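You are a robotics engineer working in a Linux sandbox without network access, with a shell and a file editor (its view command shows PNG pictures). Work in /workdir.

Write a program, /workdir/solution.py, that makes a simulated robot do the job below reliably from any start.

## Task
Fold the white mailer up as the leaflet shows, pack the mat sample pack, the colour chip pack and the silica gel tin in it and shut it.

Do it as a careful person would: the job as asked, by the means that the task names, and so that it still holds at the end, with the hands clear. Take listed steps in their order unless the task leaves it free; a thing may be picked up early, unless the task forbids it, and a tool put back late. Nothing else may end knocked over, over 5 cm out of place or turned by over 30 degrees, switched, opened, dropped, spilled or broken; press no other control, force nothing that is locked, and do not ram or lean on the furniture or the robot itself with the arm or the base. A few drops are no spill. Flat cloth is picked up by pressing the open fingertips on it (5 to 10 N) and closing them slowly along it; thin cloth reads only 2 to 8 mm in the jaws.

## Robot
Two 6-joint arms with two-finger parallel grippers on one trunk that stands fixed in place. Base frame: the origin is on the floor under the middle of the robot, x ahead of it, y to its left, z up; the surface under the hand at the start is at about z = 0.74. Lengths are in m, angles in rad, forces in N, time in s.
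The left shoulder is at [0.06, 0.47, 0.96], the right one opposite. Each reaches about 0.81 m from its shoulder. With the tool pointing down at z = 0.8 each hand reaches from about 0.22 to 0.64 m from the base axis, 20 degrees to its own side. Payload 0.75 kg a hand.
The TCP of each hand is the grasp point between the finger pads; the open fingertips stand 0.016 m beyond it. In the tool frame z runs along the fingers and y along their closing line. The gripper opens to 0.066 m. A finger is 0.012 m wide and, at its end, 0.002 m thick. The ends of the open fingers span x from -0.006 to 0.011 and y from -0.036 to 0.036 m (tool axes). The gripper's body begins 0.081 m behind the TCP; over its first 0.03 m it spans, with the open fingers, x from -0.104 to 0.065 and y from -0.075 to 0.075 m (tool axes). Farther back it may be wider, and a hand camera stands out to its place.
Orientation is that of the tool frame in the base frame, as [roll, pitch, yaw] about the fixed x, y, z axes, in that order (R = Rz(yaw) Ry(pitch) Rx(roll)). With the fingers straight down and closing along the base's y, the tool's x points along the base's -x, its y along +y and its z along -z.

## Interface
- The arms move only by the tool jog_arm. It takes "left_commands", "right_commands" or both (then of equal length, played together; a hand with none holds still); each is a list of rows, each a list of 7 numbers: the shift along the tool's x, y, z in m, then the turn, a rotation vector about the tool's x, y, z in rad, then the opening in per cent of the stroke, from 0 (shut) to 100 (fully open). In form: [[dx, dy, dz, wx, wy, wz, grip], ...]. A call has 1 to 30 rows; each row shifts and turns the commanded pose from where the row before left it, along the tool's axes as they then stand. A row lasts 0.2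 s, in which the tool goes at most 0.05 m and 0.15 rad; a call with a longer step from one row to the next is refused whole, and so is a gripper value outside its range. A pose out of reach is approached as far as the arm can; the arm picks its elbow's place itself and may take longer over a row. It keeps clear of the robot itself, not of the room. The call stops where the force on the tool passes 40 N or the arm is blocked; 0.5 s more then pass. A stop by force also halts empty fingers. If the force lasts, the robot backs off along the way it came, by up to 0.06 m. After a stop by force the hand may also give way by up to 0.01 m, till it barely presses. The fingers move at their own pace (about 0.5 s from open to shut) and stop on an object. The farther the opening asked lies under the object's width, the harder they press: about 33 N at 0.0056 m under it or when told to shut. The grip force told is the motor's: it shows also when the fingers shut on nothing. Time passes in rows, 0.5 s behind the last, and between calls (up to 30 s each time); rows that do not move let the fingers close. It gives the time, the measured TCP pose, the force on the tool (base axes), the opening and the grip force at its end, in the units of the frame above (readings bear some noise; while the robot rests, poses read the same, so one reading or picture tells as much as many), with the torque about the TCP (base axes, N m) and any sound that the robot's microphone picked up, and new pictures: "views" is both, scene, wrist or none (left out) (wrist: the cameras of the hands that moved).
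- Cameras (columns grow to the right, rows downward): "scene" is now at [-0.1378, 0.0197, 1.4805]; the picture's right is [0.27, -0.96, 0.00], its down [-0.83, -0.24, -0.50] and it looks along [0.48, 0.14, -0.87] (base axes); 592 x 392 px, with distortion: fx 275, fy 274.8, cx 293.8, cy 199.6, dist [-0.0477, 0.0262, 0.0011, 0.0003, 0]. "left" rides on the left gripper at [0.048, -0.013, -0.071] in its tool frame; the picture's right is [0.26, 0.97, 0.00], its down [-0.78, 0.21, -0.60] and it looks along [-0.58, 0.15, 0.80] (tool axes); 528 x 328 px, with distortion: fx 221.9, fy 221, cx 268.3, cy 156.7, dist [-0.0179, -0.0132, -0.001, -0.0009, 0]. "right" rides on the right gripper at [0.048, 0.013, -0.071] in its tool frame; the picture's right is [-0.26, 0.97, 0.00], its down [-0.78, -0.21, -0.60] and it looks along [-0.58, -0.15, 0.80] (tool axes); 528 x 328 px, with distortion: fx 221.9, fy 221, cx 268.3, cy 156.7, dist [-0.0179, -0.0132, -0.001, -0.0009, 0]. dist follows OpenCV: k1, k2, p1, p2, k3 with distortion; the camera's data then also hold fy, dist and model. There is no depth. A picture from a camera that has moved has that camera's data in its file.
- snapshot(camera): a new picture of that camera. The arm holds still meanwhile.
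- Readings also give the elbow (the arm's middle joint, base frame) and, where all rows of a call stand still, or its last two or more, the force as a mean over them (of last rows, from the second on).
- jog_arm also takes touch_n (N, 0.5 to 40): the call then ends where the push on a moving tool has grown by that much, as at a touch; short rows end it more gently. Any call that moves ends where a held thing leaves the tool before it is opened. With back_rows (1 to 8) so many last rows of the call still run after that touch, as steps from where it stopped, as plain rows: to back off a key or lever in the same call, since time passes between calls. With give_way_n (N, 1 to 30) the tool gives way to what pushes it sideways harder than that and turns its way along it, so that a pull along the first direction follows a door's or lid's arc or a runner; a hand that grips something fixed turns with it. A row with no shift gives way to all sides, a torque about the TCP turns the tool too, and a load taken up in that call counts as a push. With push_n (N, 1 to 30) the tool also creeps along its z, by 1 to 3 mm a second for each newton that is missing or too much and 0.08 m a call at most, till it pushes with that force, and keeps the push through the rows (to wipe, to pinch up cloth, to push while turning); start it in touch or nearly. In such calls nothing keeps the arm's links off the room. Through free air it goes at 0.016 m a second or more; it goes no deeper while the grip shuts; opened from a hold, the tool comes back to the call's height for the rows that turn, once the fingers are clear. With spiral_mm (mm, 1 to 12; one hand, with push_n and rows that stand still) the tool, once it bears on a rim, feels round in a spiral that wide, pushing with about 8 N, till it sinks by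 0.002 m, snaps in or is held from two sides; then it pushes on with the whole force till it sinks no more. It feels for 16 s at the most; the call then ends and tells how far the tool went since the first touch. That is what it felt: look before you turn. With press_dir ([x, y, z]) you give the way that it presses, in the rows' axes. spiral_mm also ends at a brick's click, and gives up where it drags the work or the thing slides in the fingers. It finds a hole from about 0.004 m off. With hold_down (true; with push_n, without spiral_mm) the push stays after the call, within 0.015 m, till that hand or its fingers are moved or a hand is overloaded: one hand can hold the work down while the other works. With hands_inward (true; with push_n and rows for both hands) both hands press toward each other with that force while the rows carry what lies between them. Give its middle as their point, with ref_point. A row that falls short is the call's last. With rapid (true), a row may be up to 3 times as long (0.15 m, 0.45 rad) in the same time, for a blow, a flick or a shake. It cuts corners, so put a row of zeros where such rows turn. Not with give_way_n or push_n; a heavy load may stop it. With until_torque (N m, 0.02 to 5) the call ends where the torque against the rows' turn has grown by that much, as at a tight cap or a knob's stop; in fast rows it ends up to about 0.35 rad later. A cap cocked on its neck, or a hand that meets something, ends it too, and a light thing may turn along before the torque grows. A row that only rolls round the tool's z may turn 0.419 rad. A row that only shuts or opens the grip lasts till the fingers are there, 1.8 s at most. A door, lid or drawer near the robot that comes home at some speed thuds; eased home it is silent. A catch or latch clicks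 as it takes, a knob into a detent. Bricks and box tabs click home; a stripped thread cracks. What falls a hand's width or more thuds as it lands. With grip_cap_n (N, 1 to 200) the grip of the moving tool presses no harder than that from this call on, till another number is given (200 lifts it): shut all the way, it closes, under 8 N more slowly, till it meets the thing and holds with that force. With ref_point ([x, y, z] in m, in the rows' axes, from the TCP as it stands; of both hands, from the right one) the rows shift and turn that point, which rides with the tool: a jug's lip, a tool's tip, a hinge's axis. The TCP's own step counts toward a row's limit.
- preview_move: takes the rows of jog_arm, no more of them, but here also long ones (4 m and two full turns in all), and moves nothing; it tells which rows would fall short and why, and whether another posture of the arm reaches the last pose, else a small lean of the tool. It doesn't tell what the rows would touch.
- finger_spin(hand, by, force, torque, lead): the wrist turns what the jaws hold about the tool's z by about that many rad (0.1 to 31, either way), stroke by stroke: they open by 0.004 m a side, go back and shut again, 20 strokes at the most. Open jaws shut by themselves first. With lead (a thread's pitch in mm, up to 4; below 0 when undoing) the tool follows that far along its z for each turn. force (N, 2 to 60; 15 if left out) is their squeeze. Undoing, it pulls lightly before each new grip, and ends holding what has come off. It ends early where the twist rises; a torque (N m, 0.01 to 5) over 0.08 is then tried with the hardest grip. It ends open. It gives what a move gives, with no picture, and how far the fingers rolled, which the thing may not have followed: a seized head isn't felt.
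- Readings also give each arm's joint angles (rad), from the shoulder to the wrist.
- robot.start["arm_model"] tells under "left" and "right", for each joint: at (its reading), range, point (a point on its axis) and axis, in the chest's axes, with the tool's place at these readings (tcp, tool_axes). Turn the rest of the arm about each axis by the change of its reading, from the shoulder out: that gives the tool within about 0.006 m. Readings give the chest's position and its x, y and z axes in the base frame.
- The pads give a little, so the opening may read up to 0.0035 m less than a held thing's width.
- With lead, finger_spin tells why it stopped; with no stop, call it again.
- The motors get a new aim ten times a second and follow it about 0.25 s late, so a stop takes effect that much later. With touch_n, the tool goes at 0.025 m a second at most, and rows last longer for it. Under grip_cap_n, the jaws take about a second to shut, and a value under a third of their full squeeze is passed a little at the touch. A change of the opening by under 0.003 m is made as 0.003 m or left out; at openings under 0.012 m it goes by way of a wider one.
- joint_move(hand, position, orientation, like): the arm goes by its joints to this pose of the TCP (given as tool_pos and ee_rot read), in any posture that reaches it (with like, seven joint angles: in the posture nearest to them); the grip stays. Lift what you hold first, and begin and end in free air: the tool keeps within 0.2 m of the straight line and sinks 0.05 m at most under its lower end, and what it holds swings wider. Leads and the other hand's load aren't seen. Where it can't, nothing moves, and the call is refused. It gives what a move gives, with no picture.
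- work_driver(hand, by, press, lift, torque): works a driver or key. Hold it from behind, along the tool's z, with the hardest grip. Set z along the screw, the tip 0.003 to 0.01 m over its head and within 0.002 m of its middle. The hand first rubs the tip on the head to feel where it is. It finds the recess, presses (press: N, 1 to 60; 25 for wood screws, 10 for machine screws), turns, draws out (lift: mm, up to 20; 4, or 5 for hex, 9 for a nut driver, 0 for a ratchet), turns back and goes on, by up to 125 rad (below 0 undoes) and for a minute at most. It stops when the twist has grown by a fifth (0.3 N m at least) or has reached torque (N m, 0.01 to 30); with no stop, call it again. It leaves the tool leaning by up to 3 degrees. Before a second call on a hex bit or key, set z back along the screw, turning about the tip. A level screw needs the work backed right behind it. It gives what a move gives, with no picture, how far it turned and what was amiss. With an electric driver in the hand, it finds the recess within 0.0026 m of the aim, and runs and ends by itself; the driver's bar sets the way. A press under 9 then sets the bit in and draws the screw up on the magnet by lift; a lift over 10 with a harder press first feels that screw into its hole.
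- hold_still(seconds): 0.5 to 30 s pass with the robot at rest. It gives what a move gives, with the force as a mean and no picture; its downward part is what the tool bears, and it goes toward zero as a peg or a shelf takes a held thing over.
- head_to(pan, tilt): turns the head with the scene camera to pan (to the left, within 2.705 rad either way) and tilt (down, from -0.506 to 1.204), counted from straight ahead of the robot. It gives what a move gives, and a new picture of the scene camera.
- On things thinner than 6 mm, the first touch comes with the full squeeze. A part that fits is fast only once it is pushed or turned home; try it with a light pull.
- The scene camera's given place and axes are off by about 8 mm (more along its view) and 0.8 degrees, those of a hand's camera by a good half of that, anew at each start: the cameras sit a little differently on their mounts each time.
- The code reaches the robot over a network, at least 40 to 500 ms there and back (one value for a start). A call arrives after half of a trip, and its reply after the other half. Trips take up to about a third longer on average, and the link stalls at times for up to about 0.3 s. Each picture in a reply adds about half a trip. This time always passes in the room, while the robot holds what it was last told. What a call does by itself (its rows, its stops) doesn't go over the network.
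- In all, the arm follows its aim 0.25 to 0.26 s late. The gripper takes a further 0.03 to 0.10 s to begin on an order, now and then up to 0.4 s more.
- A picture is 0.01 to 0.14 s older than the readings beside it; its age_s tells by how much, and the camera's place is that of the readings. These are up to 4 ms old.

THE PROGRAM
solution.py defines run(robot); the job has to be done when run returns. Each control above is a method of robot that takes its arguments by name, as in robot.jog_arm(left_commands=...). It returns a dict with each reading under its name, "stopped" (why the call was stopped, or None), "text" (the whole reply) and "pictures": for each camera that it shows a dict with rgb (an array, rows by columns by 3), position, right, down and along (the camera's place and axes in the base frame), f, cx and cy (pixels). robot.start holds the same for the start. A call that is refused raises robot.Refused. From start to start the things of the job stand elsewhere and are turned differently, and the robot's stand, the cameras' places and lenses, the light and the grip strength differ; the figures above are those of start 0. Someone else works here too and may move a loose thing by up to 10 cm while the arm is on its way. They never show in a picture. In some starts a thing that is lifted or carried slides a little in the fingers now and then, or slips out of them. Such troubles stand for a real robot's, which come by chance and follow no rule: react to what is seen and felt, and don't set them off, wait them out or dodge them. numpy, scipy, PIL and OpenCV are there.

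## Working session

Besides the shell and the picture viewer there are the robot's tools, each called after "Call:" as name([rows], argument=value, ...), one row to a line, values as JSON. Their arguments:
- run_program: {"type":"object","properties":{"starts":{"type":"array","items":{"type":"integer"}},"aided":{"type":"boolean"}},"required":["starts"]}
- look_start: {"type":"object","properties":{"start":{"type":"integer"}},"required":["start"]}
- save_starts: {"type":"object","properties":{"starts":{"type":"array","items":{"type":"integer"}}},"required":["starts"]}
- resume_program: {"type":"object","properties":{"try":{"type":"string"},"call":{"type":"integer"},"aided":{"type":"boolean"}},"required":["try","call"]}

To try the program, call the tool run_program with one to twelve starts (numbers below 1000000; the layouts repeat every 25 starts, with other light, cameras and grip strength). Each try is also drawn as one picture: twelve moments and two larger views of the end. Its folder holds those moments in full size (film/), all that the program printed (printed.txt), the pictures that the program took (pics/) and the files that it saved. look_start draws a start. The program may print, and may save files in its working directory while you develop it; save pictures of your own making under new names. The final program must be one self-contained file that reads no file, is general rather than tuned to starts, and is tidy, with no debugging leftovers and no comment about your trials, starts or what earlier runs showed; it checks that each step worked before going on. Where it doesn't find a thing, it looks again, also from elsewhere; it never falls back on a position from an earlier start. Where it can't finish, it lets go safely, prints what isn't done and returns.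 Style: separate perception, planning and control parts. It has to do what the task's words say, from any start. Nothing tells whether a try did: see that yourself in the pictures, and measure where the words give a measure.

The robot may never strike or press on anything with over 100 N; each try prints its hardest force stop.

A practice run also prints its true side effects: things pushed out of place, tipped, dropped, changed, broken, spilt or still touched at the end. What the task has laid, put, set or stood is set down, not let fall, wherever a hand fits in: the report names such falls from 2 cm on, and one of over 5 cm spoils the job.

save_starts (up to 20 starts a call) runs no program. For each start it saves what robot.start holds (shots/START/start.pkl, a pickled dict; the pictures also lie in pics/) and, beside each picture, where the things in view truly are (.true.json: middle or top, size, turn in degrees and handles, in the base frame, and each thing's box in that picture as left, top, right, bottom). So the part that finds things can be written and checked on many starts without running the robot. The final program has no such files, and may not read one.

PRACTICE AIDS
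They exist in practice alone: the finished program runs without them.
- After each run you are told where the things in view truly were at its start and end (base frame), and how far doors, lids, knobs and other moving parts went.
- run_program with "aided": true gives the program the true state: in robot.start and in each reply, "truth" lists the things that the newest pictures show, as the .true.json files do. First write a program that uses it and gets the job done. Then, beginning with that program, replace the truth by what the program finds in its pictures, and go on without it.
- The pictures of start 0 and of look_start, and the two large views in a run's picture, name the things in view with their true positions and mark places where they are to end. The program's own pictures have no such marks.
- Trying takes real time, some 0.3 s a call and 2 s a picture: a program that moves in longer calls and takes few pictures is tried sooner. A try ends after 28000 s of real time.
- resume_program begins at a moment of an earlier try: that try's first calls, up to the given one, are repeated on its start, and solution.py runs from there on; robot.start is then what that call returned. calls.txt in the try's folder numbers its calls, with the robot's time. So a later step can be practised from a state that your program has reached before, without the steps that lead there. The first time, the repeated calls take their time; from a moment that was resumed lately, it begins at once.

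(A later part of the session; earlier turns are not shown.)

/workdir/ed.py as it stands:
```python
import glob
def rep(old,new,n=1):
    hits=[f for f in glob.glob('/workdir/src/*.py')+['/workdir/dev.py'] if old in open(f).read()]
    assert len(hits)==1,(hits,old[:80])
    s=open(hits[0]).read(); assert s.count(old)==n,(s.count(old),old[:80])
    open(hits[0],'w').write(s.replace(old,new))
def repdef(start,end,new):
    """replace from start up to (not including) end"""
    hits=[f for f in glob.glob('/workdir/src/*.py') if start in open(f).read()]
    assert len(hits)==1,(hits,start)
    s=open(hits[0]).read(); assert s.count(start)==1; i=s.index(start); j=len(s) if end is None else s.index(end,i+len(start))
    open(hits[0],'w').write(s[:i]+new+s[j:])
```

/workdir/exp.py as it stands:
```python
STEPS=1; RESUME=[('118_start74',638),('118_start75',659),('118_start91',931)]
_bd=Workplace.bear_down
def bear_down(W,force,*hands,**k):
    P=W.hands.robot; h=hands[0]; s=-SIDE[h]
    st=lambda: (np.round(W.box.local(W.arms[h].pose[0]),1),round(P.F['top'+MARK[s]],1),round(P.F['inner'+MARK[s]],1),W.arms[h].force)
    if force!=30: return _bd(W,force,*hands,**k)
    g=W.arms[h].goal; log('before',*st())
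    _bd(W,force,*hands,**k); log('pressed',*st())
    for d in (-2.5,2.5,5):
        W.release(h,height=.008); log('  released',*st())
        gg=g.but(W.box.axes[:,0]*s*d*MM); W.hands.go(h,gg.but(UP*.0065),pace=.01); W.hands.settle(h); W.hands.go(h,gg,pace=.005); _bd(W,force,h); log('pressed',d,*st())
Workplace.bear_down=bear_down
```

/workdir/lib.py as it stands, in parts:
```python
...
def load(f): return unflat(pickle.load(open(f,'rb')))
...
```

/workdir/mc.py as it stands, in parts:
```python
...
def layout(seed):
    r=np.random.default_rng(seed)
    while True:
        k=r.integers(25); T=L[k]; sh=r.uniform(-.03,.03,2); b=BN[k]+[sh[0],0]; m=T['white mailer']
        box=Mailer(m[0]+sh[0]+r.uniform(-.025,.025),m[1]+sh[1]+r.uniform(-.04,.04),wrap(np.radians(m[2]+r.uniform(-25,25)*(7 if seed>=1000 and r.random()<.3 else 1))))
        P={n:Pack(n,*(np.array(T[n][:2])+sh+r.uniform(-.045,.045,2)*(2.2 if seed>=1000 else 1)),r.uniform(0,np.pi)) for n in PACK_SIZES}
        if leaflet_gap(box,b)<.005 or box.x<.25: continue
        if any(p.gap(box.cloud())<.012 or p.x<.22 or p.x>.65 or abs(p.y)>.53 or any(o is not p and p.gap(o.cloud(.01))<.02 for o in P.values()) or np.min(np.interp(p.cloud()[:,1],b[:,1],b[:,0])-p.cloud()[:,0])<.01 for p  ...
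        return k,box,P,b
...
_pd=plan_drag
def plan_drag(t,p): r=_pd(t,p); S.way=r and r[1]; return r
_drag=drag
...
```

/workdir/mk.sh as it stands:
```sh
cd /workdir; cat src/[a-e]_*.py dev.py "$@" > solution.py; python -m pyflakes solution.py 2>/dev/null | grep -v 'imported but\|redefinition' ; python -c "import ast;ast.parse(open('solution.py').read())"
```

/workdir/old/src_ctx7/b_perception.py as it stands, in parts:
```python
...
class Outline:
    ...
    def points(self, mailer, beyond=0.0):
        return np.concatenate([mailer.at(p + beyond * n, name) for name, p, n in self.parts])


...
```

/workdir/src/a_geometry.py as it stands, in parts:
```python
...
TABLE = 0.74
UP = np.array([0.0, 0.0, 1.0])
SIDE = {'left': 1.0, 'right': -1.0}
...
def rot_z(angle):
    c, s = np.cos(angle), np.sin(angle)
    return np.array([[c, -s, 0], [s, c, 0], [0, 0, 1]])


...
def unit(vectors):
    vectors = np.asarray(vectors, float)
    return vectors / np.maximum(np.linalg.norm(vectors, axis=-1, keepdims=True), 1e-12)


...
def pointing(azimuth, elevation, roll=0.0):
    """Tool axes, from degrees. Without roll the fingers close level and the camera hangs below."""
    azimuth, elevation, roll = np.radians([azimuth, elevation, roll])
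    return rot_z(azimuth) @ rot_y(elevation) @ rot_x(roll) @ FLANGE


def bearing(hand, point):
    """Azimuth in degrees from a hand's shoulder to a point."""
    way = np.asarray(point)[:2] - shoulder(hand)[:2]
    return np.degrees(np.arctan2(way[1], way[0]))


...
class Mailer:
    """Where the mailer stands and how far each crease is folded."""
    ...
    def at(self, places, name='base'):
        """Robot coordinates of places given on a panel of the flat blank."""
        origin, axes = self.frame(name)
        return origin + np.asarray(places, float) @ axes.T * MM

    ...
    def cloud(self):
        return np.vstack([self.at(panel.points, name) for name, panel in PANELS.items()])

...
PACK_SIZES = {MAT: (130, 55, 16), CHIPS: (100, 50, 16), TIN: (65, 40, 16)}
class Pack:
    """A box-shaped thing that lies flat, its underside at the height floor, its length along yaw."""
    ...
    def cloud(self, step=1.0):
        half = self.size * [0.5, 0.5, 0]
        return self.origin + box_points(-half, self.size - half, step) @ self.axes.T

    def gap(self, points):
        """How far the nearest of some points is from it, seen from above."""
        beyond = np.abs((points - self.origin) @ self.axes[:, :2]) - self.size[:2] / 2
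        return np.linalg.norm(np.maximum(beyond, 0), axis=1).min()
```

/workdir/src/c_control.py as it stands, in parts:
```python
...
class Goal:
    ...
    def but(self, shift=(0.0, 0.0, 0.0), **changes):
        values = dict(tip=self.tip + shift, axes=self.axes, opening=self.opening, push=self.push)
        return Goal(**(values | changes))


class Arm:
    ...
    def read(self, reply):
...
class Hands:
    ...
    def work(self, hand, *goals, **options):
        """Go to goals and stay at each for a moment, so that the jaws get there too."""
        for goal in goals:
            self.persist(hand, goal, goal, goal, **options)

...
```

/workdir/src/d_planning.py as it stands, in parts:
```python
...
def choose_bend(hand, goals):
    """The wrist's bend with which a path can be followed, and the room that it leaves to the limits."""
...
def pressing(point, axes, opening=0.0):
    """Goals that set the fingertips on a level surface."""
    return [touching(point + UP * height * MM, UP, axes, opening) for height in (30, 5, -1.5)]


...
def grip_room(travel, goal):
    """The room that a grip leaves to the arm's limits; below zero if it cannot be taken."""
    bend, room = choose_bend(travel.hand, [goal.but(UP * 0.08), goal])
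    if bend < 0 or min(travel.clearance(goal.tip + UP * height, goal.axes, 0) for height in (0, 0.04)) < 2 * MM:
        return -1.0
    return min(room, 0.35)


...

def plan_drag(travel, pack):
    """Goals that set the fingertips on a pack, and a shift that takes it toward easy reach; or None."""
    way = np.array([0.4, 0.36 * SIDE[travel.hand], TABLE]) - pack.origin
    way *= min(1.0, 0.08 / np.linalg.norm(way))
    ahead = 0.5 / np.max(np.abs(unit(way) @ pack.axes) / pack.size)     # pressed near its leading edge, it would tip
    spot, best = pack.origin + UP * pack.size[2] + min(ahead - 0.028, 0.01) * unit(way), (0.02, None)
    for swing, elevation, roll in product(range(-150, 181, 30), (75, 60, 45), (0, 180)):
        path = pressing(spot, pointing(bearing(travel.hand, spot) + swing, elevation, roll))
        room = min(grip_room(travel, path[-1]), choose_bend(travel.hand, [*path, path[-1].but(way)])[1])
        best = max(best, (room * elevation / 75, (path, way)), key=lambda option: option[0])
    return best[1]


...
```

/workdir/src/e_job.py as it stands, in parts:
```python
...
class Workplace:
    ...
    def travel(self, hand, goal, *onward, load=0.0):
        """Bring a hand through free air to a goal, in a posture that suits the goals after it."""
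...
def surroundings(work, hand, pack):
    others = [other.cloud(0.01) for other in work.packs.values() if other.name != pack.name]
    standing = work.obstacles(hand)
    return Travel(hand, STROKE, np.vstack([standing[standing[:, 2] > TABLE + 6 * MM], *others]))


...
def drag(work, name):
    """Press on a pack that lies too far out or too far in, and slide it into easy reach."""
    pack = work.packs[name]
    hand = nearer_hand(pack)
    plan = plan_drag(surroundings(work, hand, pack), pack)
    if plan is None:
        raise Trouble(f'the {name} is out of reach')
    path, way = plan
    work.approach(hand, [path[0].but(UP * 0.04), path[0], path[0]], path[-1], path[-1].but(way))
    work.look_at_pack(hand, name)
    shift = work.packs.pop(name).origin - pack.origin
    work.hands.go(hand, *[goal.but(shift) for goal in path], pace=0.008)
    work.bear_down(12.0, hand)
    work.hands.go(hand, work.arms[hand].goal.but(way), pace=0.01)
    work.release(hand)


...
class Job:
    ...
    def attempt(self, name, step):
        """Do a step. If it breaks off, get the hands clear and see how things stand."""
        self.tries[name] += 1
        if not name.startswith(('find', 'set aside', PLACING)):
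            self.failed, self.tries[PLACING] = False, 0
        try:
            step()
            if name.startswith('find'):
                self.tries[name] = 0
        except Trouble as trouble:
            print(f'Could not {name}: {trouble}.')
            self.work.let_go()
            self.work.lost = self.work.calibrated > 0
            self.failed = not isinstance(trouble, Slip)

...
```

```bash
cd /workdir; python - <<'E'
from ed import *
rep('''    ahead = 0.5 / np.max(np.abs(unit(way) @ pack.axes) / pack.size)     # pressed near its leading edge, it would tip
    spot, best = pack.origin + UP * pack.size[2] + min(ahead - 0.028, 0.01) * unit(way), (0.02, None)
    for swing, elevation, roll in product(range(-150, 181, 30), (75, 60, 45), (0, 180)):
        path = pressing(spot, pointing(bearing(travel.hand, spot) + swing, elevation, roll))
        room = min(grip_room(travel, path[-1]), choose_bend(travel.hand, [*path, path[-1].but(way)])[1])
        best = max(best, (room * elevation / 75, (path, way)), key=lambda option: option[0])
    return best[1]
''','''    ahead, best = 0.5 / np.max(np.abs(unit(way) @ pack.axes) / pack.size), (0.02, None)
    for margin, length in ((0.028, 1.0), (0.016, 0.6)):         # pressed near its leading edge, the pack would tip
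        spot = pack.origin + UP * pack.size[2] + (min(ahead, 0.038) - margin) * unit(way)
        for azimuth, elevation, roll in product(range(0, 360, 20), (75, 60, 45), (0, 180)):
            path = pressing(spot, pointing(azimuth, elevation, roll))
            room = min(grip_room(travel, path[-1]), choose_bend(travel.hand, [*path, path[-1].but(length * way)])[1])
            best = max(best, (room * elevation / 75, (path, length * way)), key=lambda option: option[0])
        if best[1]:
            break
    return best[1]
''')
E
sh mk.sh exp.py >/dev/null 2>&1; cat lib.py | head -20; timeout 560 python mc.py v 4 21 71 1042 1048 1154 1156 1167 1037  2>&1 | cut -c1-260
```

```text
import pickle,time,json,glob,sys
for _f in sorted(glob.glob('/workdir/src/[a-e]_*.py')): exec(compile(open(_f).read(),_f,'exec'))
np.set_printoptions(precision=1,suppress=True,linewidth=200)
def save(n,im): cv2.imwrite('/workdir/v/'+n+'.png',im[...,::-1])
def seat_of(r,h):
    P=np.array(r[h+'_tool_pos']);S=Rotation.from_euler('xyz',r[h+'_ee_rot']).as_matrix();c,R=given_pose(r['pictures'][h])
    return inverse(h,P,S),(S.T@(c-P),S.T@R)
def draw(view,m,nudge=None,sc=2):
    im=cv2.resize(view.rgb,None,fx=sc,fy=sc,interpolation=cv2.INTER_CUBIC); o=Outline(view,m,nudge); off,fo=seek_edges(view,o,2.5)
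    for u,f,l,su in zip((o.pixels+.5)*sc-.5,fo&(np.abs(off)<1.2),o.line,o.sure): cv2.circle(im,(int(round(u[0])),int(round(u[1]))),1,((0,255,255) if l else (0,255,0)) if f else ((255,0,255) if l else (255,0,0)) if su else (0,0,255),-1)
    return im
TN={'front wall':'front','back wall':'back','lid':'lid','tuck flap':'tuck'}
for _w,_m in (('left','-'),('right','+')):
    for _a,_b in (('outer wall','outer'),('wall top','top'),('inner wall','inner'),('front ear','front ear'),('back ear','back ear'),('lid wing','wing')): TN[f'{_w} {_a}']=_b+_m
def true_folds(T): return {TN[t['name'][13:]]:t['now'] for t in T or [] if t['name'][13:] in TN and 'now' in t}
def true_pose(T): return next(((*t['centre'][:2],np.radians(t['yaw'])) for t in T or [] if t['name']=='white mailer'),None)
exec(open('/workdir/hand.py').read())
def load_view(f):
    d=pickle.load(open(f,'rb')); v=View(d['picture'],d['place'],d['axes'],d['doubt']); b=d['box']; return v,Mailer(*b),d
def unflat(o):
4 ok L23 (287,-21,-87) (550,-327,120) (224,341,89) (507,264,63) as mat s as silic slide ma fold pack mat pack col drag pack col drag pack sil {}
21 ok L19 (322,107,-88) (463,-221,79) (222,345,85) (489,337,77) as mat s slide ma fold pack mat pack col drag pack col drag pack sil {}
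71 ok L23 (281,-31,-115) (543,-406,107) (225,356,68) (500,225,164) as silic slide ma fold pack mat pack col drag pack col pack sil {}
1042 ok L18 (357,-18,-90) (636,-337,3) (220,433,161) (323,284,153) as mat s as silic slide ma fold pack mat pack col drag pack col pack sil {}
1048 ok L18 (356,1,-118) (623,-298,66) (236,275,131) (345,268,140) as mat s as colou drag as colou as silic slide ma fold pack mat pack col pack sil {'set aside the/drags into sil': 0}
1154 ok L3 (360,176,83) (392,-358,107) (230,492,58) (568,318,174) as mat s slide ma slide ma fold pack mat pack col drag pack col pack sil {}
1156 ok L6 (367,-21,-162) (310,-500,130) (231,327,93) (483,246,54) as silic slide ma fold pack mat pack col drag pack col pack sil {}
1167 FAIL L12 (396,-29,-11) (391,-313,79) (224,244,100) (367,318,167) as mat s slide ma fold pack mat pack col drag pack col drag !the colour chip pack is out of reach. !the colour chip pack is out of reach. {'pack the colo/sil': -4, 'pack the colo/drags into 
1037 ok L22 (339,-84,-65) (511,-441,52) (437,301,157) (625,39,108) as colou as silic drag as silic slide ma fold pack mat pack col pack sil {'set aside the/col': -3}
done
```

```bash
cd /workdir; sed -n 285,303p src/a_geometry.py; python - <<'E'
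exec(open('lib.py').read())
L=pickle.load(open('layouts.pkl','rb'))
for k in range(25):
    m=L[k]['white mailer']; b=Mailer(m[0],m[1],np.radians(m[2])); c=b.cloud()*1000; mid=b.at([0,85,0])*1000
    print(k,round(m[2]),c[:,:2].min(0),c[:,:2].max(0),mid[:2], 'packs minx',[round(Pack(n,*L[k][n][:2],np.radians(L[k][n][2])).cloud()[:,0].min()*1000) for n in PACK_SIZES])
E
```

```text
class Pack:
    """A box-shaped thing that lies flat, its underside at the height floor, its length along yaw."""

    def __init__(self, name, x, y, yaw, floor=TABLE):
        self.name, self.x, self.y, self.yaw, self.floor = name, x, y, yaw, floor
        self.size = np.array(PACK_SIZES[name]) * MM
        self.origin, self.axes = np.array([x, y, floor]), rot_z(yaw)

    def placed(self, x, y, yaw):
        return Pack(self.name, x, y, yaw, self.floor)

    def cloud(self, step=1.0):
        half = self.size * [0.5, 0.5, 0]
        return self.origin + box_points(-half, self.size - half, step) @ self.axes.T

    def gap(self, points):
        """How far the nearest of some points is from it, seen from above."""
        beyond = np.abs((points - self.origin) @ self.axes[:, :2]) - self.size[:2] / 2
        return np.linalg.norm(np.maximum(beyond, 0), axis=1).min()
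0 -119 [ 203.1 -204.3] [624.4 234.3] [432.3 -26.2] packs minx [443, 264, 503]
1 69 [ 198.  -203.6] [617.4 249.6] [391.6  53.5] packs minx [271, 354, 568]
2 -132 [ 138.7 -351. ] [568.7  78.4] [ 387.2 -176.9] packs minx [337, 375, 473]
3 96 [122.2 -79.4] [518.1 377.4] [310.5 140.1] packs minx [356, 265, 470]
4 -81 [ 188.5 -215.3] [591.1 243.3] [401.   27.3] packs minx [449, 409, 290]
5 -99 [ 139.5 -200.3] [542.1 258.3] [352.   15.7] packs minx [449, 473, 320]
6 -142 [ 150.  -295.8] [581.4 132.4] [ 408.3 -110. ] packs minx [267, 247, 515]
7 -92 [ 238.1 -185.2] [623.9 267.2] [438.9  38. ] packs minx [566, 386, 519]
8 -87 [ 235.5 -128.9] [623.8 324.9] [437.9 102.4] packs minx [414, 369, 520]
9 -99 [ 190.5 -300.3] [593.1 158.3] [403.  -84.3] packs minx [467, 430, 527]
10 -94 [ 191.7 -261.4] [582.6 193.4] [395.8 -39.9] packs minx [398, 341, 501]
11 -139 [ 142.6 -218.8] [571.6 210.9] [398.8 -36.2] packs minx [315, 285, 509]
12 -20 [ 136.8 -169.2] [591.2 249.4] [393.1  55.9] packs minx [318, 174, 214]
13 -56 [139.4 -91.6] [563.6 341.4] [374.5 168.5] packs minx [349, 224, 436]
14 -101 [ 242.1 -209.5] [648.6 249.5] [457.4   3.8] packs minx [501, 320, 474]
15 -66 [ 238.  -183.4] [659.1 265.4] [465.7  75.6] packs minx [468, 400, 595]
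16 120 [ 164.8 -285.1] [585.7 151.1] [ 356.4 -109.5] packs minx [443, 299, 433]
17 -74 [203.3 -69. ] [617.4 389. ] [424.7 183.4] packs minx [280, 465, 577]
18 -94 [ 232.7 -224.4] [623.6 230.4] [436.8  -2.9] packs minx [557, 233, 379]
19 -80 [ 195.8 -142.4] [600.4 316.4] [409.7 101.8] packs minx [404, 200, 417]
20 -82 [ 160.3 -235.1] [560.8 223.1] [371.2   5.8] packs minx [415, 270, 398]
21 -112 [ 203.3 -107.9] [623.5 343.9] [429.8  86.2] packs minx [493, 512, 416]
22 -84 [ 241.9 -363.4] [637.8  93.4] [ 449.5 -126.1] packs minx [413, 399, 572]
23 -92 [ 157.1 -249.2] [542.9 203.2] [357.9 -26. ] packs minx [507, 231, 491]
24 -92 [ 215.1 -169.2] [600.9 283.2] [415.9  54. ] packs minx [470, 438, 377]
```

```bash
cd /workdir; python - <<'E'
from ed import *
rep('''def plan_drag(travel, pack):
    """Goals that set the fingertips on a pack, and a shift that takes it toward easy reach; or None."""
    way = np.array([0.4, 0.36 * SIDE[travel.hand], TABLE]) - pack.origin
    way *= min(1.0, 0.08 / np.linalg.norm(way))
''','''def drag_way(hand, pack, things):
    """A shift that takes a pack toward easy reach and keeps it off some points."""
    ways = [np.array([0.4, y * SIDE[hand], TABLE]) - pack.origin for y in (0.36, 0.44, 0.28, 0.52, 0.2)]
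    ways = [way * min(1.0, 0.08 / np.linalg.norm(way)) for way in ways]
    return max(ways, key=lambda way: min(0.02, pack.gap(things - way / 2), pack.gap(things - way)))


def plan_drag(travel, pack, way):
    """Goals that set the fingertips on a pack, and as much of a shift as they can make; or None."""
''')
rep('''    plan = plan_drag(surroundings(work, hand, pack), pack)
''','''    things = np.vstack([work.box.cloud()] + [other.cloud(0.01) for other in work.packs.values() if other is not pack])
    plan = plan_drag(surroundings(work, hand, pack), pack, drag_way(hand, pack, things))
''')
rep('''        except Trouble as trouble:
            print(f'Could not {name}: {trouble}.')''','''        except (Trouble, ValueError) as trouble:
            print(f'Could not {name}: {trouble}.')''')
s=open('mc.py').read()
s=s.replace("def plan_drag(t,p): r=_pd(t,p);","def plan_drag(t,p,w): r=_pd(t,p,w);")
s=s.replace("        P={n:Pack","        if seed>=2000:\n            mid=Mailer(m[0],m[1],np.radians(m[2])).at([0,85,0])[:2]+sh+r.uniform(-.03,.03,2); yaw=r.uniform(-np.pi,np.pi); box=Mailer(*(mid-rot_z(yaw)[:2,1]*.085),yaw)\n        if box.cloud()[:,0].min()<.115: continue\n        P={n:Pack")
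s=s.replace("or box.x<.25:","or box.x<.24:")
open('mc.py','w').write(s)
E
(timeout 570 python mc.py 2000 2060 > mc_a.txt 2>&1 &  timeout 570 python mc.py 2060 2120 > mc_b.txt 2>&1; wait); cat mc_a.txt mc_b.txt | cut -c1-250
```

```text
2007 ok L9 (294,-77,-99) (529,-410,166) (532,297,50) (614,144,120) {'set aside the/col': -3}
2023 ok L22 (438,-100,175) (512,-482,89) (463,196,13) (623,65,169) {'set aside the/col': -3}
done
done
```

```bash
cd /workdir; echo "MAXFAIL=6" > exp.py; sh mk.sh exp.py; (nohup python mc.py 2120 2400 > mc_c.txt 2>&1 &)
```

```text
(no output)
```

Call:
run_program(starts=[112,119,107,118,115,122,101,103,116,120,113,117], aided=true)

```text
start 112: the program ran to its end; ended at 2181 s after 1207 calls; force stops 0; side effects: none; picture: runs/124_start112/film.png
truly, at the start (base frame, m): white mailer middle [0.364, -0.024, 0.741], turned -20.0 degrees; mat sample pack middle [0.386, -0.34, 0.748], turned -8.0 degrees; white mailer inside top [0.365, -0.021, 0.743], turned -20.0 degrees; colour chip pack middle [0.227, 0.161, 0.748], turned 173.0 degrees; silica gel tin middle [0.252, 0.241, 0.748], turned -155.0 degrees; white mailer left lid wing middle [0.317, 0.168, 0.741], turned to 0.0 degrees (shut 90.0, open 0.0); white mailer left back ear middle [0.28, 0.093, 0.741], turned to 0.0 degrees (shut 90.0, open 0.0); white mailer front wall middle [0.335, -0.102, 0.741], turned to 0.0 degrees (shut 90.0, open 0.0); white mailer lid middle [0.42, 0.13, 0.741], turned to -0.0 degrees (shut 90.0, open 0.0); white mailer back wall middle [0.392, 0.054, 0.741], turned to -0.0 degrees (shut 90.0, open 0.0); white mailer left outer wall middle [0.242, 0.02, 0.741], turned to -0.0 degrees (shut 90.0, open 0.0); white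 mailer tuck flap middle [0.446, 0.203, 0.741], turned to -0.0 degrees (shut 90.0, open 0.0); white mailer right front ear middle [0.447, -0.141, 0.741], turned to -0.0 degrees (shut 90.0, open 0.0); white mailer left front ear middle [0.225, -0.061, 0.741], turned to -0.0 degrees (shut 90.0, open 0.0); white mailer left wall top middle [0.21, 0.031, 0.741], turned to 0.0 degrees (shut 90.0, open 0.0); white mailer right outer wall middle [0.485, -0.068, 0.741], turned to -0.0 degrees (shut 90.0, open 0.0)
truly, at the end (base frame, m): white mailer right wall top middle [0.421, -0.106, 0.803], turned to 90.3 degrees (shut 90.0, open 0.0); white mailer right outer wall middle [0.421, -0.109, 0.772], turned to 89.5 degrees (shut 90.0, open 0.0); white mailer right inner wall middle [0.421, -0.102, 0.773], turned to 89.1 degrees (shut 90.0, open 0.0); white mailer left wall top middle [0.419, 0.085, 0.803], turned to 89.3 degrees (shut 90.0, open 0.0); white mailer left front ear middle [0.39, 0.084, 0.771], turned to 89.4 degrees (shut 90.0, open 0.0); white mailer left outer wall middle [0.419, 0.088, 0.772], turned to 89.5 degrees (shut 90.0, open 0.0); white mailer left inner wall middle [0.419, 0.081, 0.773], turned to 90.1 degrees (shut 90.0, open 0.0); white mailer left lid wing middle [0.421, 0.077, 0.778], turned to 89.0 degrees (shut 90.0, open 0.0)
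truly, parts that move: white mailer left lid wing turns from 90 (shut) to 0 (open) degrees: 0 at the start, -0.4 to 96.3 on the way, 89 at the end; white mailer left back ear turns from 90 (shut) to 0 (open) degrees: 0 at the start, -27.5 to 139.9 on the way, 89.5 at the end; white mailer front wall turns from 90 (shut) to 0 (open) degrees: 0 at the start, 0 to 148.7 on the way, 89.2 at the end; white mailer lid turns from 90 (shut) to 0 (open) degrees: -0 at the start, -62.6 to 91.4 on the way, 91.4 at the end; white mailer back wall turns from 90 (shut) to 0 (open) degrees: -0 at the start, -0.3 to 147.5 on the way, 91.2 at the end; white mailer left outer wall turns from 90 (shut) to 0 (open) degrees: -0 at the start, -0.2 to 90.5 on the way, 89.5 at the end; white mailer tuck flap turns from 90 (shut) to 0 (open) degrees: -0 at the start, -0 to 118.1 on the way, 88.2 at the end; white mailer right front ear turns from 90 (shut) to 0 (open) degrees: -0 at the start, -35.8 to 133.9 on the way, 89.4 at the end
Could not raise the back wall: the right hand does not reach all the way.

start 119: the program ran to its end; ended at 1926 s after 1124 calls; force stops 0; side effects: none; picture: runs/124_start119/film.png
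truly, at the start (base frame, m): white mailer middle [0.326, 0.087, 0.741], turned -80.0 degrees; mat sample pack middle [0.456, -0.218, 0.748], turned 65.0 degrees; white mailer inside top [0.33, 0.088, 0.743], turned -80.0 degrees; colour chip pack middle [0.255, 0.383, 0.748], turned -162.0 degrees; silica gel tin middle [0.454, 0.344, 0.748], turned 165.0 degrees; white mailer left lid wing middle [0.468, 0.225, 0.741], turned to 0.0 degrees (shut 90.0, open 0.0); white mailer left back ear middle [0.385, 0.218, 0.741], turned to 0.0 degrees (shut 90.0, open 0.0); white mailer left inner wall middle [0.29, 0.28, 0.741], turned to 0.0 degrees (shut 90.0, open 0.0); white mailer left wall top middle [0.296, 0.247, 0.741], turned to 0.0 degrees (shut 90.0, open 0.0); white mailer right front ear middle [0.267, -0.044, 0.741], turned to -0.0 degrees (shut 90.0, open 0.0); white mailer right outer wall middle [0.349, -0.04, 0.741], turned to -0.0 degrees (shut 90.0, open 0.0); white mailer left outer wall middle [0.302, 0.214, 0.741], turned to -0.0 degrees (shut 90.0, open 0.0); white mailer right wall top middle [0.355, -0.073, 0.741], turned to 0.0 degrees (shut 90.0, open 0.0); white mailer front wall middle [0.244, 0.072, 0.741], turned to 0.0 degrees (shut 90.0, open 0.0); white mailer right inner wall middle [0.361, -0.106, 0.741], turned to 0.0 degrees (shut 90.0, open 0.0); white mailer right back ear middle [0.427, -0.014, 0.741], turned to 0.0 degrees (shut 90.0, open 0.0)
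truly, at the end (base frame, m): white mailer right wall top middle [0.431, -0.103, 0.802], turned to 93.3 degrees (shut 90.0, open 0.0); white mailer left wall top middle [0.423, 0.087, 0.803], turned to 90.0 degrees (shut 90.0, open 0.0); white mailer left front ear middle [0.393, 0.086, 0.771], turned to 89.4 degrees (shut 90.0, open 0.0); white mailer right inner wall middle [0.43, -0.099, 0.772], turned to 86.0 degrees (shut 90.0, open 0.0); white mailer left outer wall middle [0.422, 0.091, 0.772], turned to 89.5 degrees (shut 90.0, open 0.0); white mailer left lid wing middle [0.424, 0.079, 0.778], turned to 89.0 degrees (shut 90.0, open 0.0)
truly, parts that move: white mailer left lid wing turns from 90 (shut) to 0 (open) degrees: 0 at the start, -0.3 to 96.6 on the way, 89 at the end; white mailer left back ear turns from 90 (shut) to 0 (open) degrees: 0 at the start, -28.8 to 138.7 on the way, 89.5 at the end; white mailer left inner wall turns from 90 (shut) to 0 (open) degrees: 0 at the start, 0 to 109.8 on the way, 89.3 at the end; white mailer left wall top turns from 90 (shut) to 0 (open) degrees: 0 at the start, -0.6 to 94.9 on the way, 90 at the end; white mailer right front ear turns from 90 (shut) to 0 (open) degrees: -0 at the start, -21.8 to 140.1 on the way, 89.5 at the end; white mailer right outer wall turns from 90 (shut) to 0 (open) degrees: -0 at the start, -0.2 to 90.4 on the way, 89.6 at the end; white mailer left outer wall turns from 90 (shut) to 0 (open) degrees: -0 at the start, -0.2 to 90.5 on the way, 89.5 at the end; white mailer right wall top turns from 90 (shut) to 0 (open) degrees: 0 at the start, 0 to 98.4 on the way, 93.3 at the end

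start 107: the program ran to its end; ended at 2325 s after 1167 calls; force stops 0; side effects: none; picture: runs/124_start107/film.png
truly, at the start (base frame, m): white mailer middle [0.354, 0.041, 0.741], turned -92.0 degrees; mat sample pack middle [0.621, -0.254, 0.748], turned 118.0 degrees; white mailer inside top [0.358, 0.041, 0.743], turned -92.0 degrees; colour chip pack middle [0.417, 0.331, 0.748], turned -97.0 degrees; silica gel tin middle [0.554, 0.305, 0.748], turned -56.0 degrees; white mailer left inner wall middle [0.36, 0.237, 0.741], turned to 0.0 degrees (shut 90.0, open 0.0); white mailer left wall top middle [0.359, 0.204, 0.741], turned to 0.0 degrees (shut 90.0, open 0.0); white mailer right front ear middle [0.269, -0.075, 0.741], turned to -0.0 degrees (shut 90.0, open 0.0); white mailer left outer wall middle [0.358, 0.17, 0.741], turned to -0.0 degrees (shut 90.0, open 0.0); white mailer right outer wall middle [0.351, -0.088, 0.741], turned to -0.0 degrees (shut 90.0, open 0.0); white mailer right wall top middle [0.35, -0.122, 0.741], turned to 0.0 degrees (shut 90.0, open 0.0); white mailer left back ear middle [0.439, 0.156, 0.741], turned to 0.0 degrees (shut 90.0, open 0.0); white mailer right inner wall middle [0.349, -0.155, 0.741], turned to 0.0 degrees (shut 90.0, open 0.0); white mailer front wall middle [0.272, 0.043, 0.741], turned to -0.0 degrees (shut 90.0, open 0.0); white mailer left front ear middle [0.276, 0.161, 0.741], turned to -0.0 degrees (shut 90.0, open 0.0); white mailer right back ear middle [0.433, -0.079, 0.741], turned to 0.0 degrees (shut 90.0, open 0.0)
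truly, at the end (base frame, m): white mailer left wall top middle [0.427, 0.103, 0.803], turned to 90.3 degrees (shut 90.0, open 0.0); white mailer right wall top middle [0.428, -0.087, 0.803], turned to 83.1 degrees (shut 90.0, open 0.0); white mailer left front ear middle [0.397, 0.103, 0.771], turned to 89.4 degrees (shut 90.0, open 0.0); white mailer left outer wall middle [0.427, 0.107, 0.772], turned to 89.5 degrees (shut 90.0, open 0.0); white mailer right outer wall middle [0.428, -0.09, 0.772], turned to 89.6 degrees (shut 90.0, open 0.0); white mailer left lid wing middle [0.428, 0.096, 0.778], turned to 89.0 degrees (shut 90.0, open 0.0); white mailer right inner wall middle [0.428, -0.083, 0.773], turned to 96.2 degrees (shut 90.0, open 0.0)
truly, parts that move: white mailer left inner wall turns from 90 (shut) to 0 (open) degrees: 0 at the start, 0 to 110.3 on the way, 89.1 at the end; white mailer left wall top turns from 90 (shut) to 0 (open) degrees: 0 at the start, 0 to 97.4 on the way, 90.3 at the end; white mailer right front ear turns from 90 (shut) to 0 (open) degrees: -0 at the start, -25.1 to 141.5 on the way, 89.5 at the end; white mailer left outer wall turns from 90 (shut) to 0 (open) degrees: -0 at the start, -0.2 to 90.5 on the way, 89.5 at the end; white mailer right outer wall turns from 90 (shut) to 0 (open) degrees: -0 at the start, -0.1 to 90.5 on the way, 89.6 at the end; white mailer right wall top turns from 90 (shut) to 0 (open) degrees: 0 at the start, -0.3 to 99.4 on the way, 83.1 at the end; white mailer left back ear turns from 90 (shut) to 0 (open) degrees: 0 at the start, -27.9 to 140.5 on the way, 89.5 at the end; white mailer right inner wall turns from 90 (shut) to 0 (open) degrees: 0 at the start, 0 to 106.3 on the way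, 96.2 at the end
Could not set aside the colour chip pack: the colour chip pack is not where it was.
Could not set aside the mat sample pack: the mat sample pack cannot be gripped where it lies.

start 118: the program ran to its end; ended at 2201 s after 1217 calls; force stops 0; side effects: none; picture: runs/124_start118/film.png
truly, at the start (base frame, m): white mailer middle [0.352, 0.003, 0.741], turned -94.0 degrees; mat sample pack middle [0.623, -0.295, 0.748], turned 3.0 degrees; white mailer inside top [0.356, 0.003, 0.743], turned -94.0 degrees; colour chip pack middle [0.281, 0.351, 0.748], turned 123.0 degrees; silica gel tin middle [0.416, 0.298, 0.748], turned 15.0 degrees; white mailer right outer wall middle [0.342, -0.125, 0.741], turned to -0.0 degrees (shut 90.0, open 0.0); white mailer right front ear middle [0.262, -0.108, 0.741], turned to -0.0 degrees (shut 90.0, open 0.0); white mailer right wall top middle [0.34, -0.159, 0.741], turned to 0.0 degrees (shut 90.0, open 0.0); white mailer right back ear middle [0.424, -0.12, 0.741], turned to 0.0 degrees (shut 90.0, open 0.0); white mailer front wall middle [0.269, 0.009, 0.741], turned to 0.0 degrees (shut 90.0, open 0.0); white mailer back wall middle [0.435, -0.003, 0.741], turned to -0.0 degrees (shut 90.0, open 0.0); white mailer right inner wall middle [0.337, -0.192, 0.741], turned to 0.0 degrees (shut 90.0, open 0.0); white mailer right lid wing middle [0.508, -0.118, 0.741], turned to 0.0 degrees (shut 90.0, open 0.0); white mailer lid middle [0.516, -0.009, 0.741], turned to -0.0 degrees (shut 90.0, open 0.0); white mailer left outer wall middle [0.361, 0.132, 0.741], turned to -0.0 degrees (shut 90.0, open 0.0); white mailer left front ear middle [0.279, 0.127, 0.741], turned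 to -0.0 degrees (shut 90.0, open 0.0)
truly, at the end (base frame, m): white mailer right wall top middle [0.434, -0.102, 0.803], turned to 81.3 degrees (shut 90.0, open 0.0); white mailer left wall top middle [0.415, 0.087, 0.803], turned to 85.3 degrees (shut 90.0, open 0.0); white mailer right inner wall middle [0.434, -0.098, 0.774], turned to 98.0 degrees (shut 90.0, open 0.0); white mailer left front ear middle [0.386, 0.084, 0.771], turned to 89.5 degrees (shut 90.0, open 0.0); white mailer left outer wall middle [0.415, 0.091, 0.772], turned to 89.6 degrees (shut 90.0, open 0.0); white mailer left inner wall middle [0.416, 0.084, 0.773], turned to 94.1 degrees (shut 90.0, open 0.0); white mailer left lid wing middle [0.417, 0.08, 0.778], turned to 89.0 degrees (shut 90.0, open 0.0)
truly, parts that move: white mailer right outer wall turns from 90 (shut) to 0 (open) degrees: -0 at the start, -0.2 to 90.4 on the way, 89.6 at the end; white mailer right front ear turns from 90 (shut) to 0 (open) degrees: -0 at the start, -33.8 to 139.4 on the way, 89.5 at the end; white mailer right wall top turns from 90 (shut) to 0 (open) degrees: 0 at the start, 0 to 98.3 on the way, 81.3 at the end; white mailer right back ear turns from 90 (shut) to 0 (open) degrees: 0 at the start, -27.8 to 143.3 on the way, 89.5 at the end; white mailer front wall turns from 90 (shut) to 0 (open) degrees: 0 at the start, 0 to 148.3 on the way, 89.2 at the end; white mailer back wall turns from 90 (shut) to 0 (open) degrees: -0 at the start, -0.5 to 148 on the way, 91.2 at the end; white mailer right inner wall turns from 90 (shut) to 0 (open) degrees: 0 at the start, 0 to 105.5 on the way, 98 at the end; white mailer right lid wing turns from 90 (shut) to 0 (open) degrees: 0 at the start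, -0.1 to 97.1 on the way, 89 at the end
Could not raise the back wall: the right hand does not reach all the way.

start 115: the program ran to its end; ended at 2602 s after 1299 calls; force stops 0; side effects: none; picture: runs/124_start115/film.png
truly, at the start (base frame, m): white mailer middle [0.388, 0.041, 0.741], turned -66.0 degrees; mat sample pack middle [0.534, -0.23, 0.748], turned -137.0 degrees; white mailer inside top [0.392, 0.043, 0.743], turned -66.0 degrees; colour chip pack middle [0.456, 0.432, 0.748], turned 26.0 degrees; silica gel tin middle [0.631, 0.436, 0.748], turned 129.0 degrees; white mailer front wall middle [0.313, 0.008, 0.741], turned to -0.0 degrees (shut 90.0, open 0.0); white mailer right front ear middle [0.362, -0.1, 0.741], turned to -0.0 degrees (shut 90.0, open 0.0); white mailer right outer wall middle [0.441, -0.076, 0.741], turned to -0.0 degrees (shut 90.0, open 0.0); white mailer right wall top middle [0.455, -0.107, 0.741], turned to 0.0 degrees (shut 90.0, open 0.0); white mailer left inner wall middle [0.308, 0.221, 0.741], turned to 0.0 degrees (shut 90.0, open 0.0); white mailer left front ear middle [0.266, 0.116, 0.741], turned to -0.0 degrees (shut 90.0, open 0.0); white mailer left back ear middle [0.415, 0.183, 0.741], turned to 0.0 degrees (shut 90.0, open 0.0); white mailer left wall top middle [0.322, 0.19, 0.741], turned to 0.0 degrees (shut 90.0, open 0.0); white mailer right inner wall middle [0.469, -0.138, 0.741], turned to 0.0 degrees (shut 90.0, open 0.0); white mailer left lid wing middle [0.494, 0.209, 0.741], turned to 0.0 degrees (shut 90.0, open 0.0); white mailer left outer wall middle [0.336, 0.159, 0.741], turned to -0.0 degrees (shut 90.0, open 0.0)
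truly, at the end (base frame, m): white mailer middle [0.461, -0.004, 0.741], turned -70.0 degrees; mat sample pack middle [0.461, -0.004, 0.751], turned 109.0 degrees; colour chip pack middle [0.462, -0.003, 0.767], turned 110.0 degrees; white mailer tuck flap middle [0.4, -0.026, 0.825], turned to 59.0 degrees (shut 90.0, open 0.0); white mailer left wall top middle [0.429, 0.086, 0.802], turned to 90.8 degrees (shut 90.0, open 0.0); white mailer left lid wing middle [0.427, 0.077, 0.801], turned to 88.4 degrees (shut 90.0, open 0.0); white mailer front wall middle [0.412, -0.022, 0.772], turned to 90.7 degrees (shut 90.0, open 0.0); white mailer lid middle [0.465, -0.003, 0.822], turned to 66.4 degrees (shut 90.0, open 0.0); white mailer left outer wall middle [0.427, 0.089, 0.772], turned to 89.6 degrees (shut 90.0, open 0.0); white mailer right lid wing middle [0.486, -0.088, 0.801], turned to 88.4 degrees (shut 90.0, open 0.0); white mailer right wall top middle [0.493, -0.094, 0.802], turned to 90.8 degrees (shut 90.0, open 0.0); white mailer right outer wall middle [0.494, -0.097, 0.772], turned to 89.5 degrees (shut 90.0, open 0.0)
truly, parts that move: white mailer front wall turns from 90 (shut) to 0 (open) degrees: -0 at the start, -0 to 143.8 on the way, 90.7 at the end; white mailer right front ear turns from 90 (shut) to 0 (open) degrees: -0 at the start, -20.8 to 141.3 on the way, 89.5 at the end; white mailer right outer wall turns from 90 (shut) to 0 (open) degrees: -0 at the start, -0.2 to 90.4 on the way, 89.5 at the end; white mailer right wall top turns from 90 (shut) to 0 (open) degrees: 0 at the start, 0 to 99.1 on the way, 90.8 at the end; white mailer left inner wall turns from 90 (shut) to 0 (open) degrees: 0 at the start, 0 to 110.8 on the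 way, 88.5 at the end; white mailer left front ear turns from 90 (shut) to 0 (open) degrees: -0 at the start, -20.8 to 132.1 on the way, 89.5 at the end; white mailer left back ear turns from 90 (shut) to 0 (open) degrees: 0 at the start, -27.6 to 135.7 on the way, 89.5 at the end; white mailer left wall top turns from 90 (shut) to 0 (open) degrees: 0 at the start, -0.8 to 97.6 on the way, 90.8 at the end
Could not shut the lid: the right hand does not reach all the way.
Could not shut the lid: the right hand does not reach all the way.

start 122: the program ran to its end; ended at 2242 s after 1245 calls; force stops 0; side effects: none; picture: runs/124_start122/film.png
truly, at the start (base frame, m): white mailer middle [0.365, -0.135, 0.741], turned -84.0 degrees; mat sample pack middle [0.478, -0.423, 0.748], turned -179.0 degrees; white mailer inside top [0.369, -0.135, 0.743], turned -84.0 degrees; colour chip pack middle [0.449, 0.233, 0.748], turned -52.0 degrees; silica gel tin middle [0.603, 0.112, 0.748], turned -112.0 degrees; white mailer left inner wall middle [0.344, 0.06, 0.741], turned to 0.0 degrees (shut 90.0, open 0.0); white mailer left wall top middle [0.348, 0.027, 0.741], turned to 0.0 degrees (shut 90.0, open 0.0); white mailer left outer wall middle [0.352, -0.007, 0.741], turned to -0.0 degrees (shut 90.0, open 0.0); white mailer left back ear middle [0.434, -0.009, 0.741], turned to 0.0 degrees (shut 90.0, open 0.0); white mailer left front ear middle [0.272, -0.027, 0.741], turned to -0.0 degrees (shut 90.0, open 0.0); white mailer right outer wall middle [0.379, -0.263, 0.741], turned to -0.0 degrees (shut 90.0, open 0.0); white mailer right front ear middle [0.297, -0.261, 0.741], turned to -0.0 degrees (shut 90.0, open 0.0); white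 mailer right wall top middle [0.383, -0.297, 0.741], turned to 0.0 degrees (shut 90.0, open 0.0); white mailer right inner wall middle [0.387, -0.33, 0.741], turned to 0.0 degrees (shut 90.0, open 0.0); white mailer right back ear middle [0.459, -0.244, 0.741], turned to 0.0 degrees (shut 90.0, open 0.0); white mailer front wall middle [0.283, -0.144, 0.741], turned to -0.0 degrees (shut 90.0, open 0.0)
truly, at the end (base frame, m): white mailer right wall top middle [0.432, -0.098, 0.802], turned to 91.7 degrees (shut 90.0, open 0.0); white mailer left wall top middle [0.431, 0.093, 0.803], turned to 89.9 degrees (shut 90.0, open 0.0); white mailer right inner wall middle [0.432, -0.094, 0.772], turned to 87.7 degrees (shut 90.0, open 0.0); white mailer left front ear middle [0.401, 0.092, 0.771], turned to 89.4 degrees (shut 90.0, open 0.0); white mailer left outer wall middle [0.431, 0.096, 0.772], turned to 89.5 degrees (shut 90.0, open 0.0); white mailer left lid wing middle [0.432, 0.085, 0.778], turned to 89.0 degrees (shut 90.0, open 0.0)
truly, parts that move: white mailer left inner wall turns from 90 (shut) to 0 (open) degrees: 0 at the start, 0 to 110.5 on the way, 89.4 at the end; white mailer left wall top turns from 90 (shut) to 0 (open) degrees: 0 at the start, 0 to 97.7 on the way, 89.9 at the end; white mailer left outer wall turns from 90 (shut) to 0 (open) degrees: -0 at the start, -0.2 to 90.5 on the way, 89.5 at the end; white mailer left back ear turns from 90 (shut) to 0 (open) degrees: 0 at the start, -27.8 to 139.1 on the way, 89.4 at the end; white mailer left front ear turns from 90 (shut) to 0 (open) degrees: -0 at the start, -31 to 131.7 on the way, 89.4 at the end; white mailer right outer wall turns from 90 (shut) to 0 (open) degrees: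 -0 at the start, -0.1 to 90.4 on the way, 89.5 at the end; white mailer right front ear turns from 90 (shut) to 0 (open) degrees: -0 at the start, -31 to 130.8 on the way, 89.4 at the end; white mailer right wall top turns from 90 (shut) to 0 (open) degrees: 0 at the start, -0.9 to 98.3 on the way, 91.7 at the end
Could not pack the silica gel tin: the silica gel tin is not where it was.

start 101: the program ran to its end; ended at 2220 s after 1278 calls; force stops 1, the hardest at 40 N; side effects: none; picture: runs/124_start101/film.png
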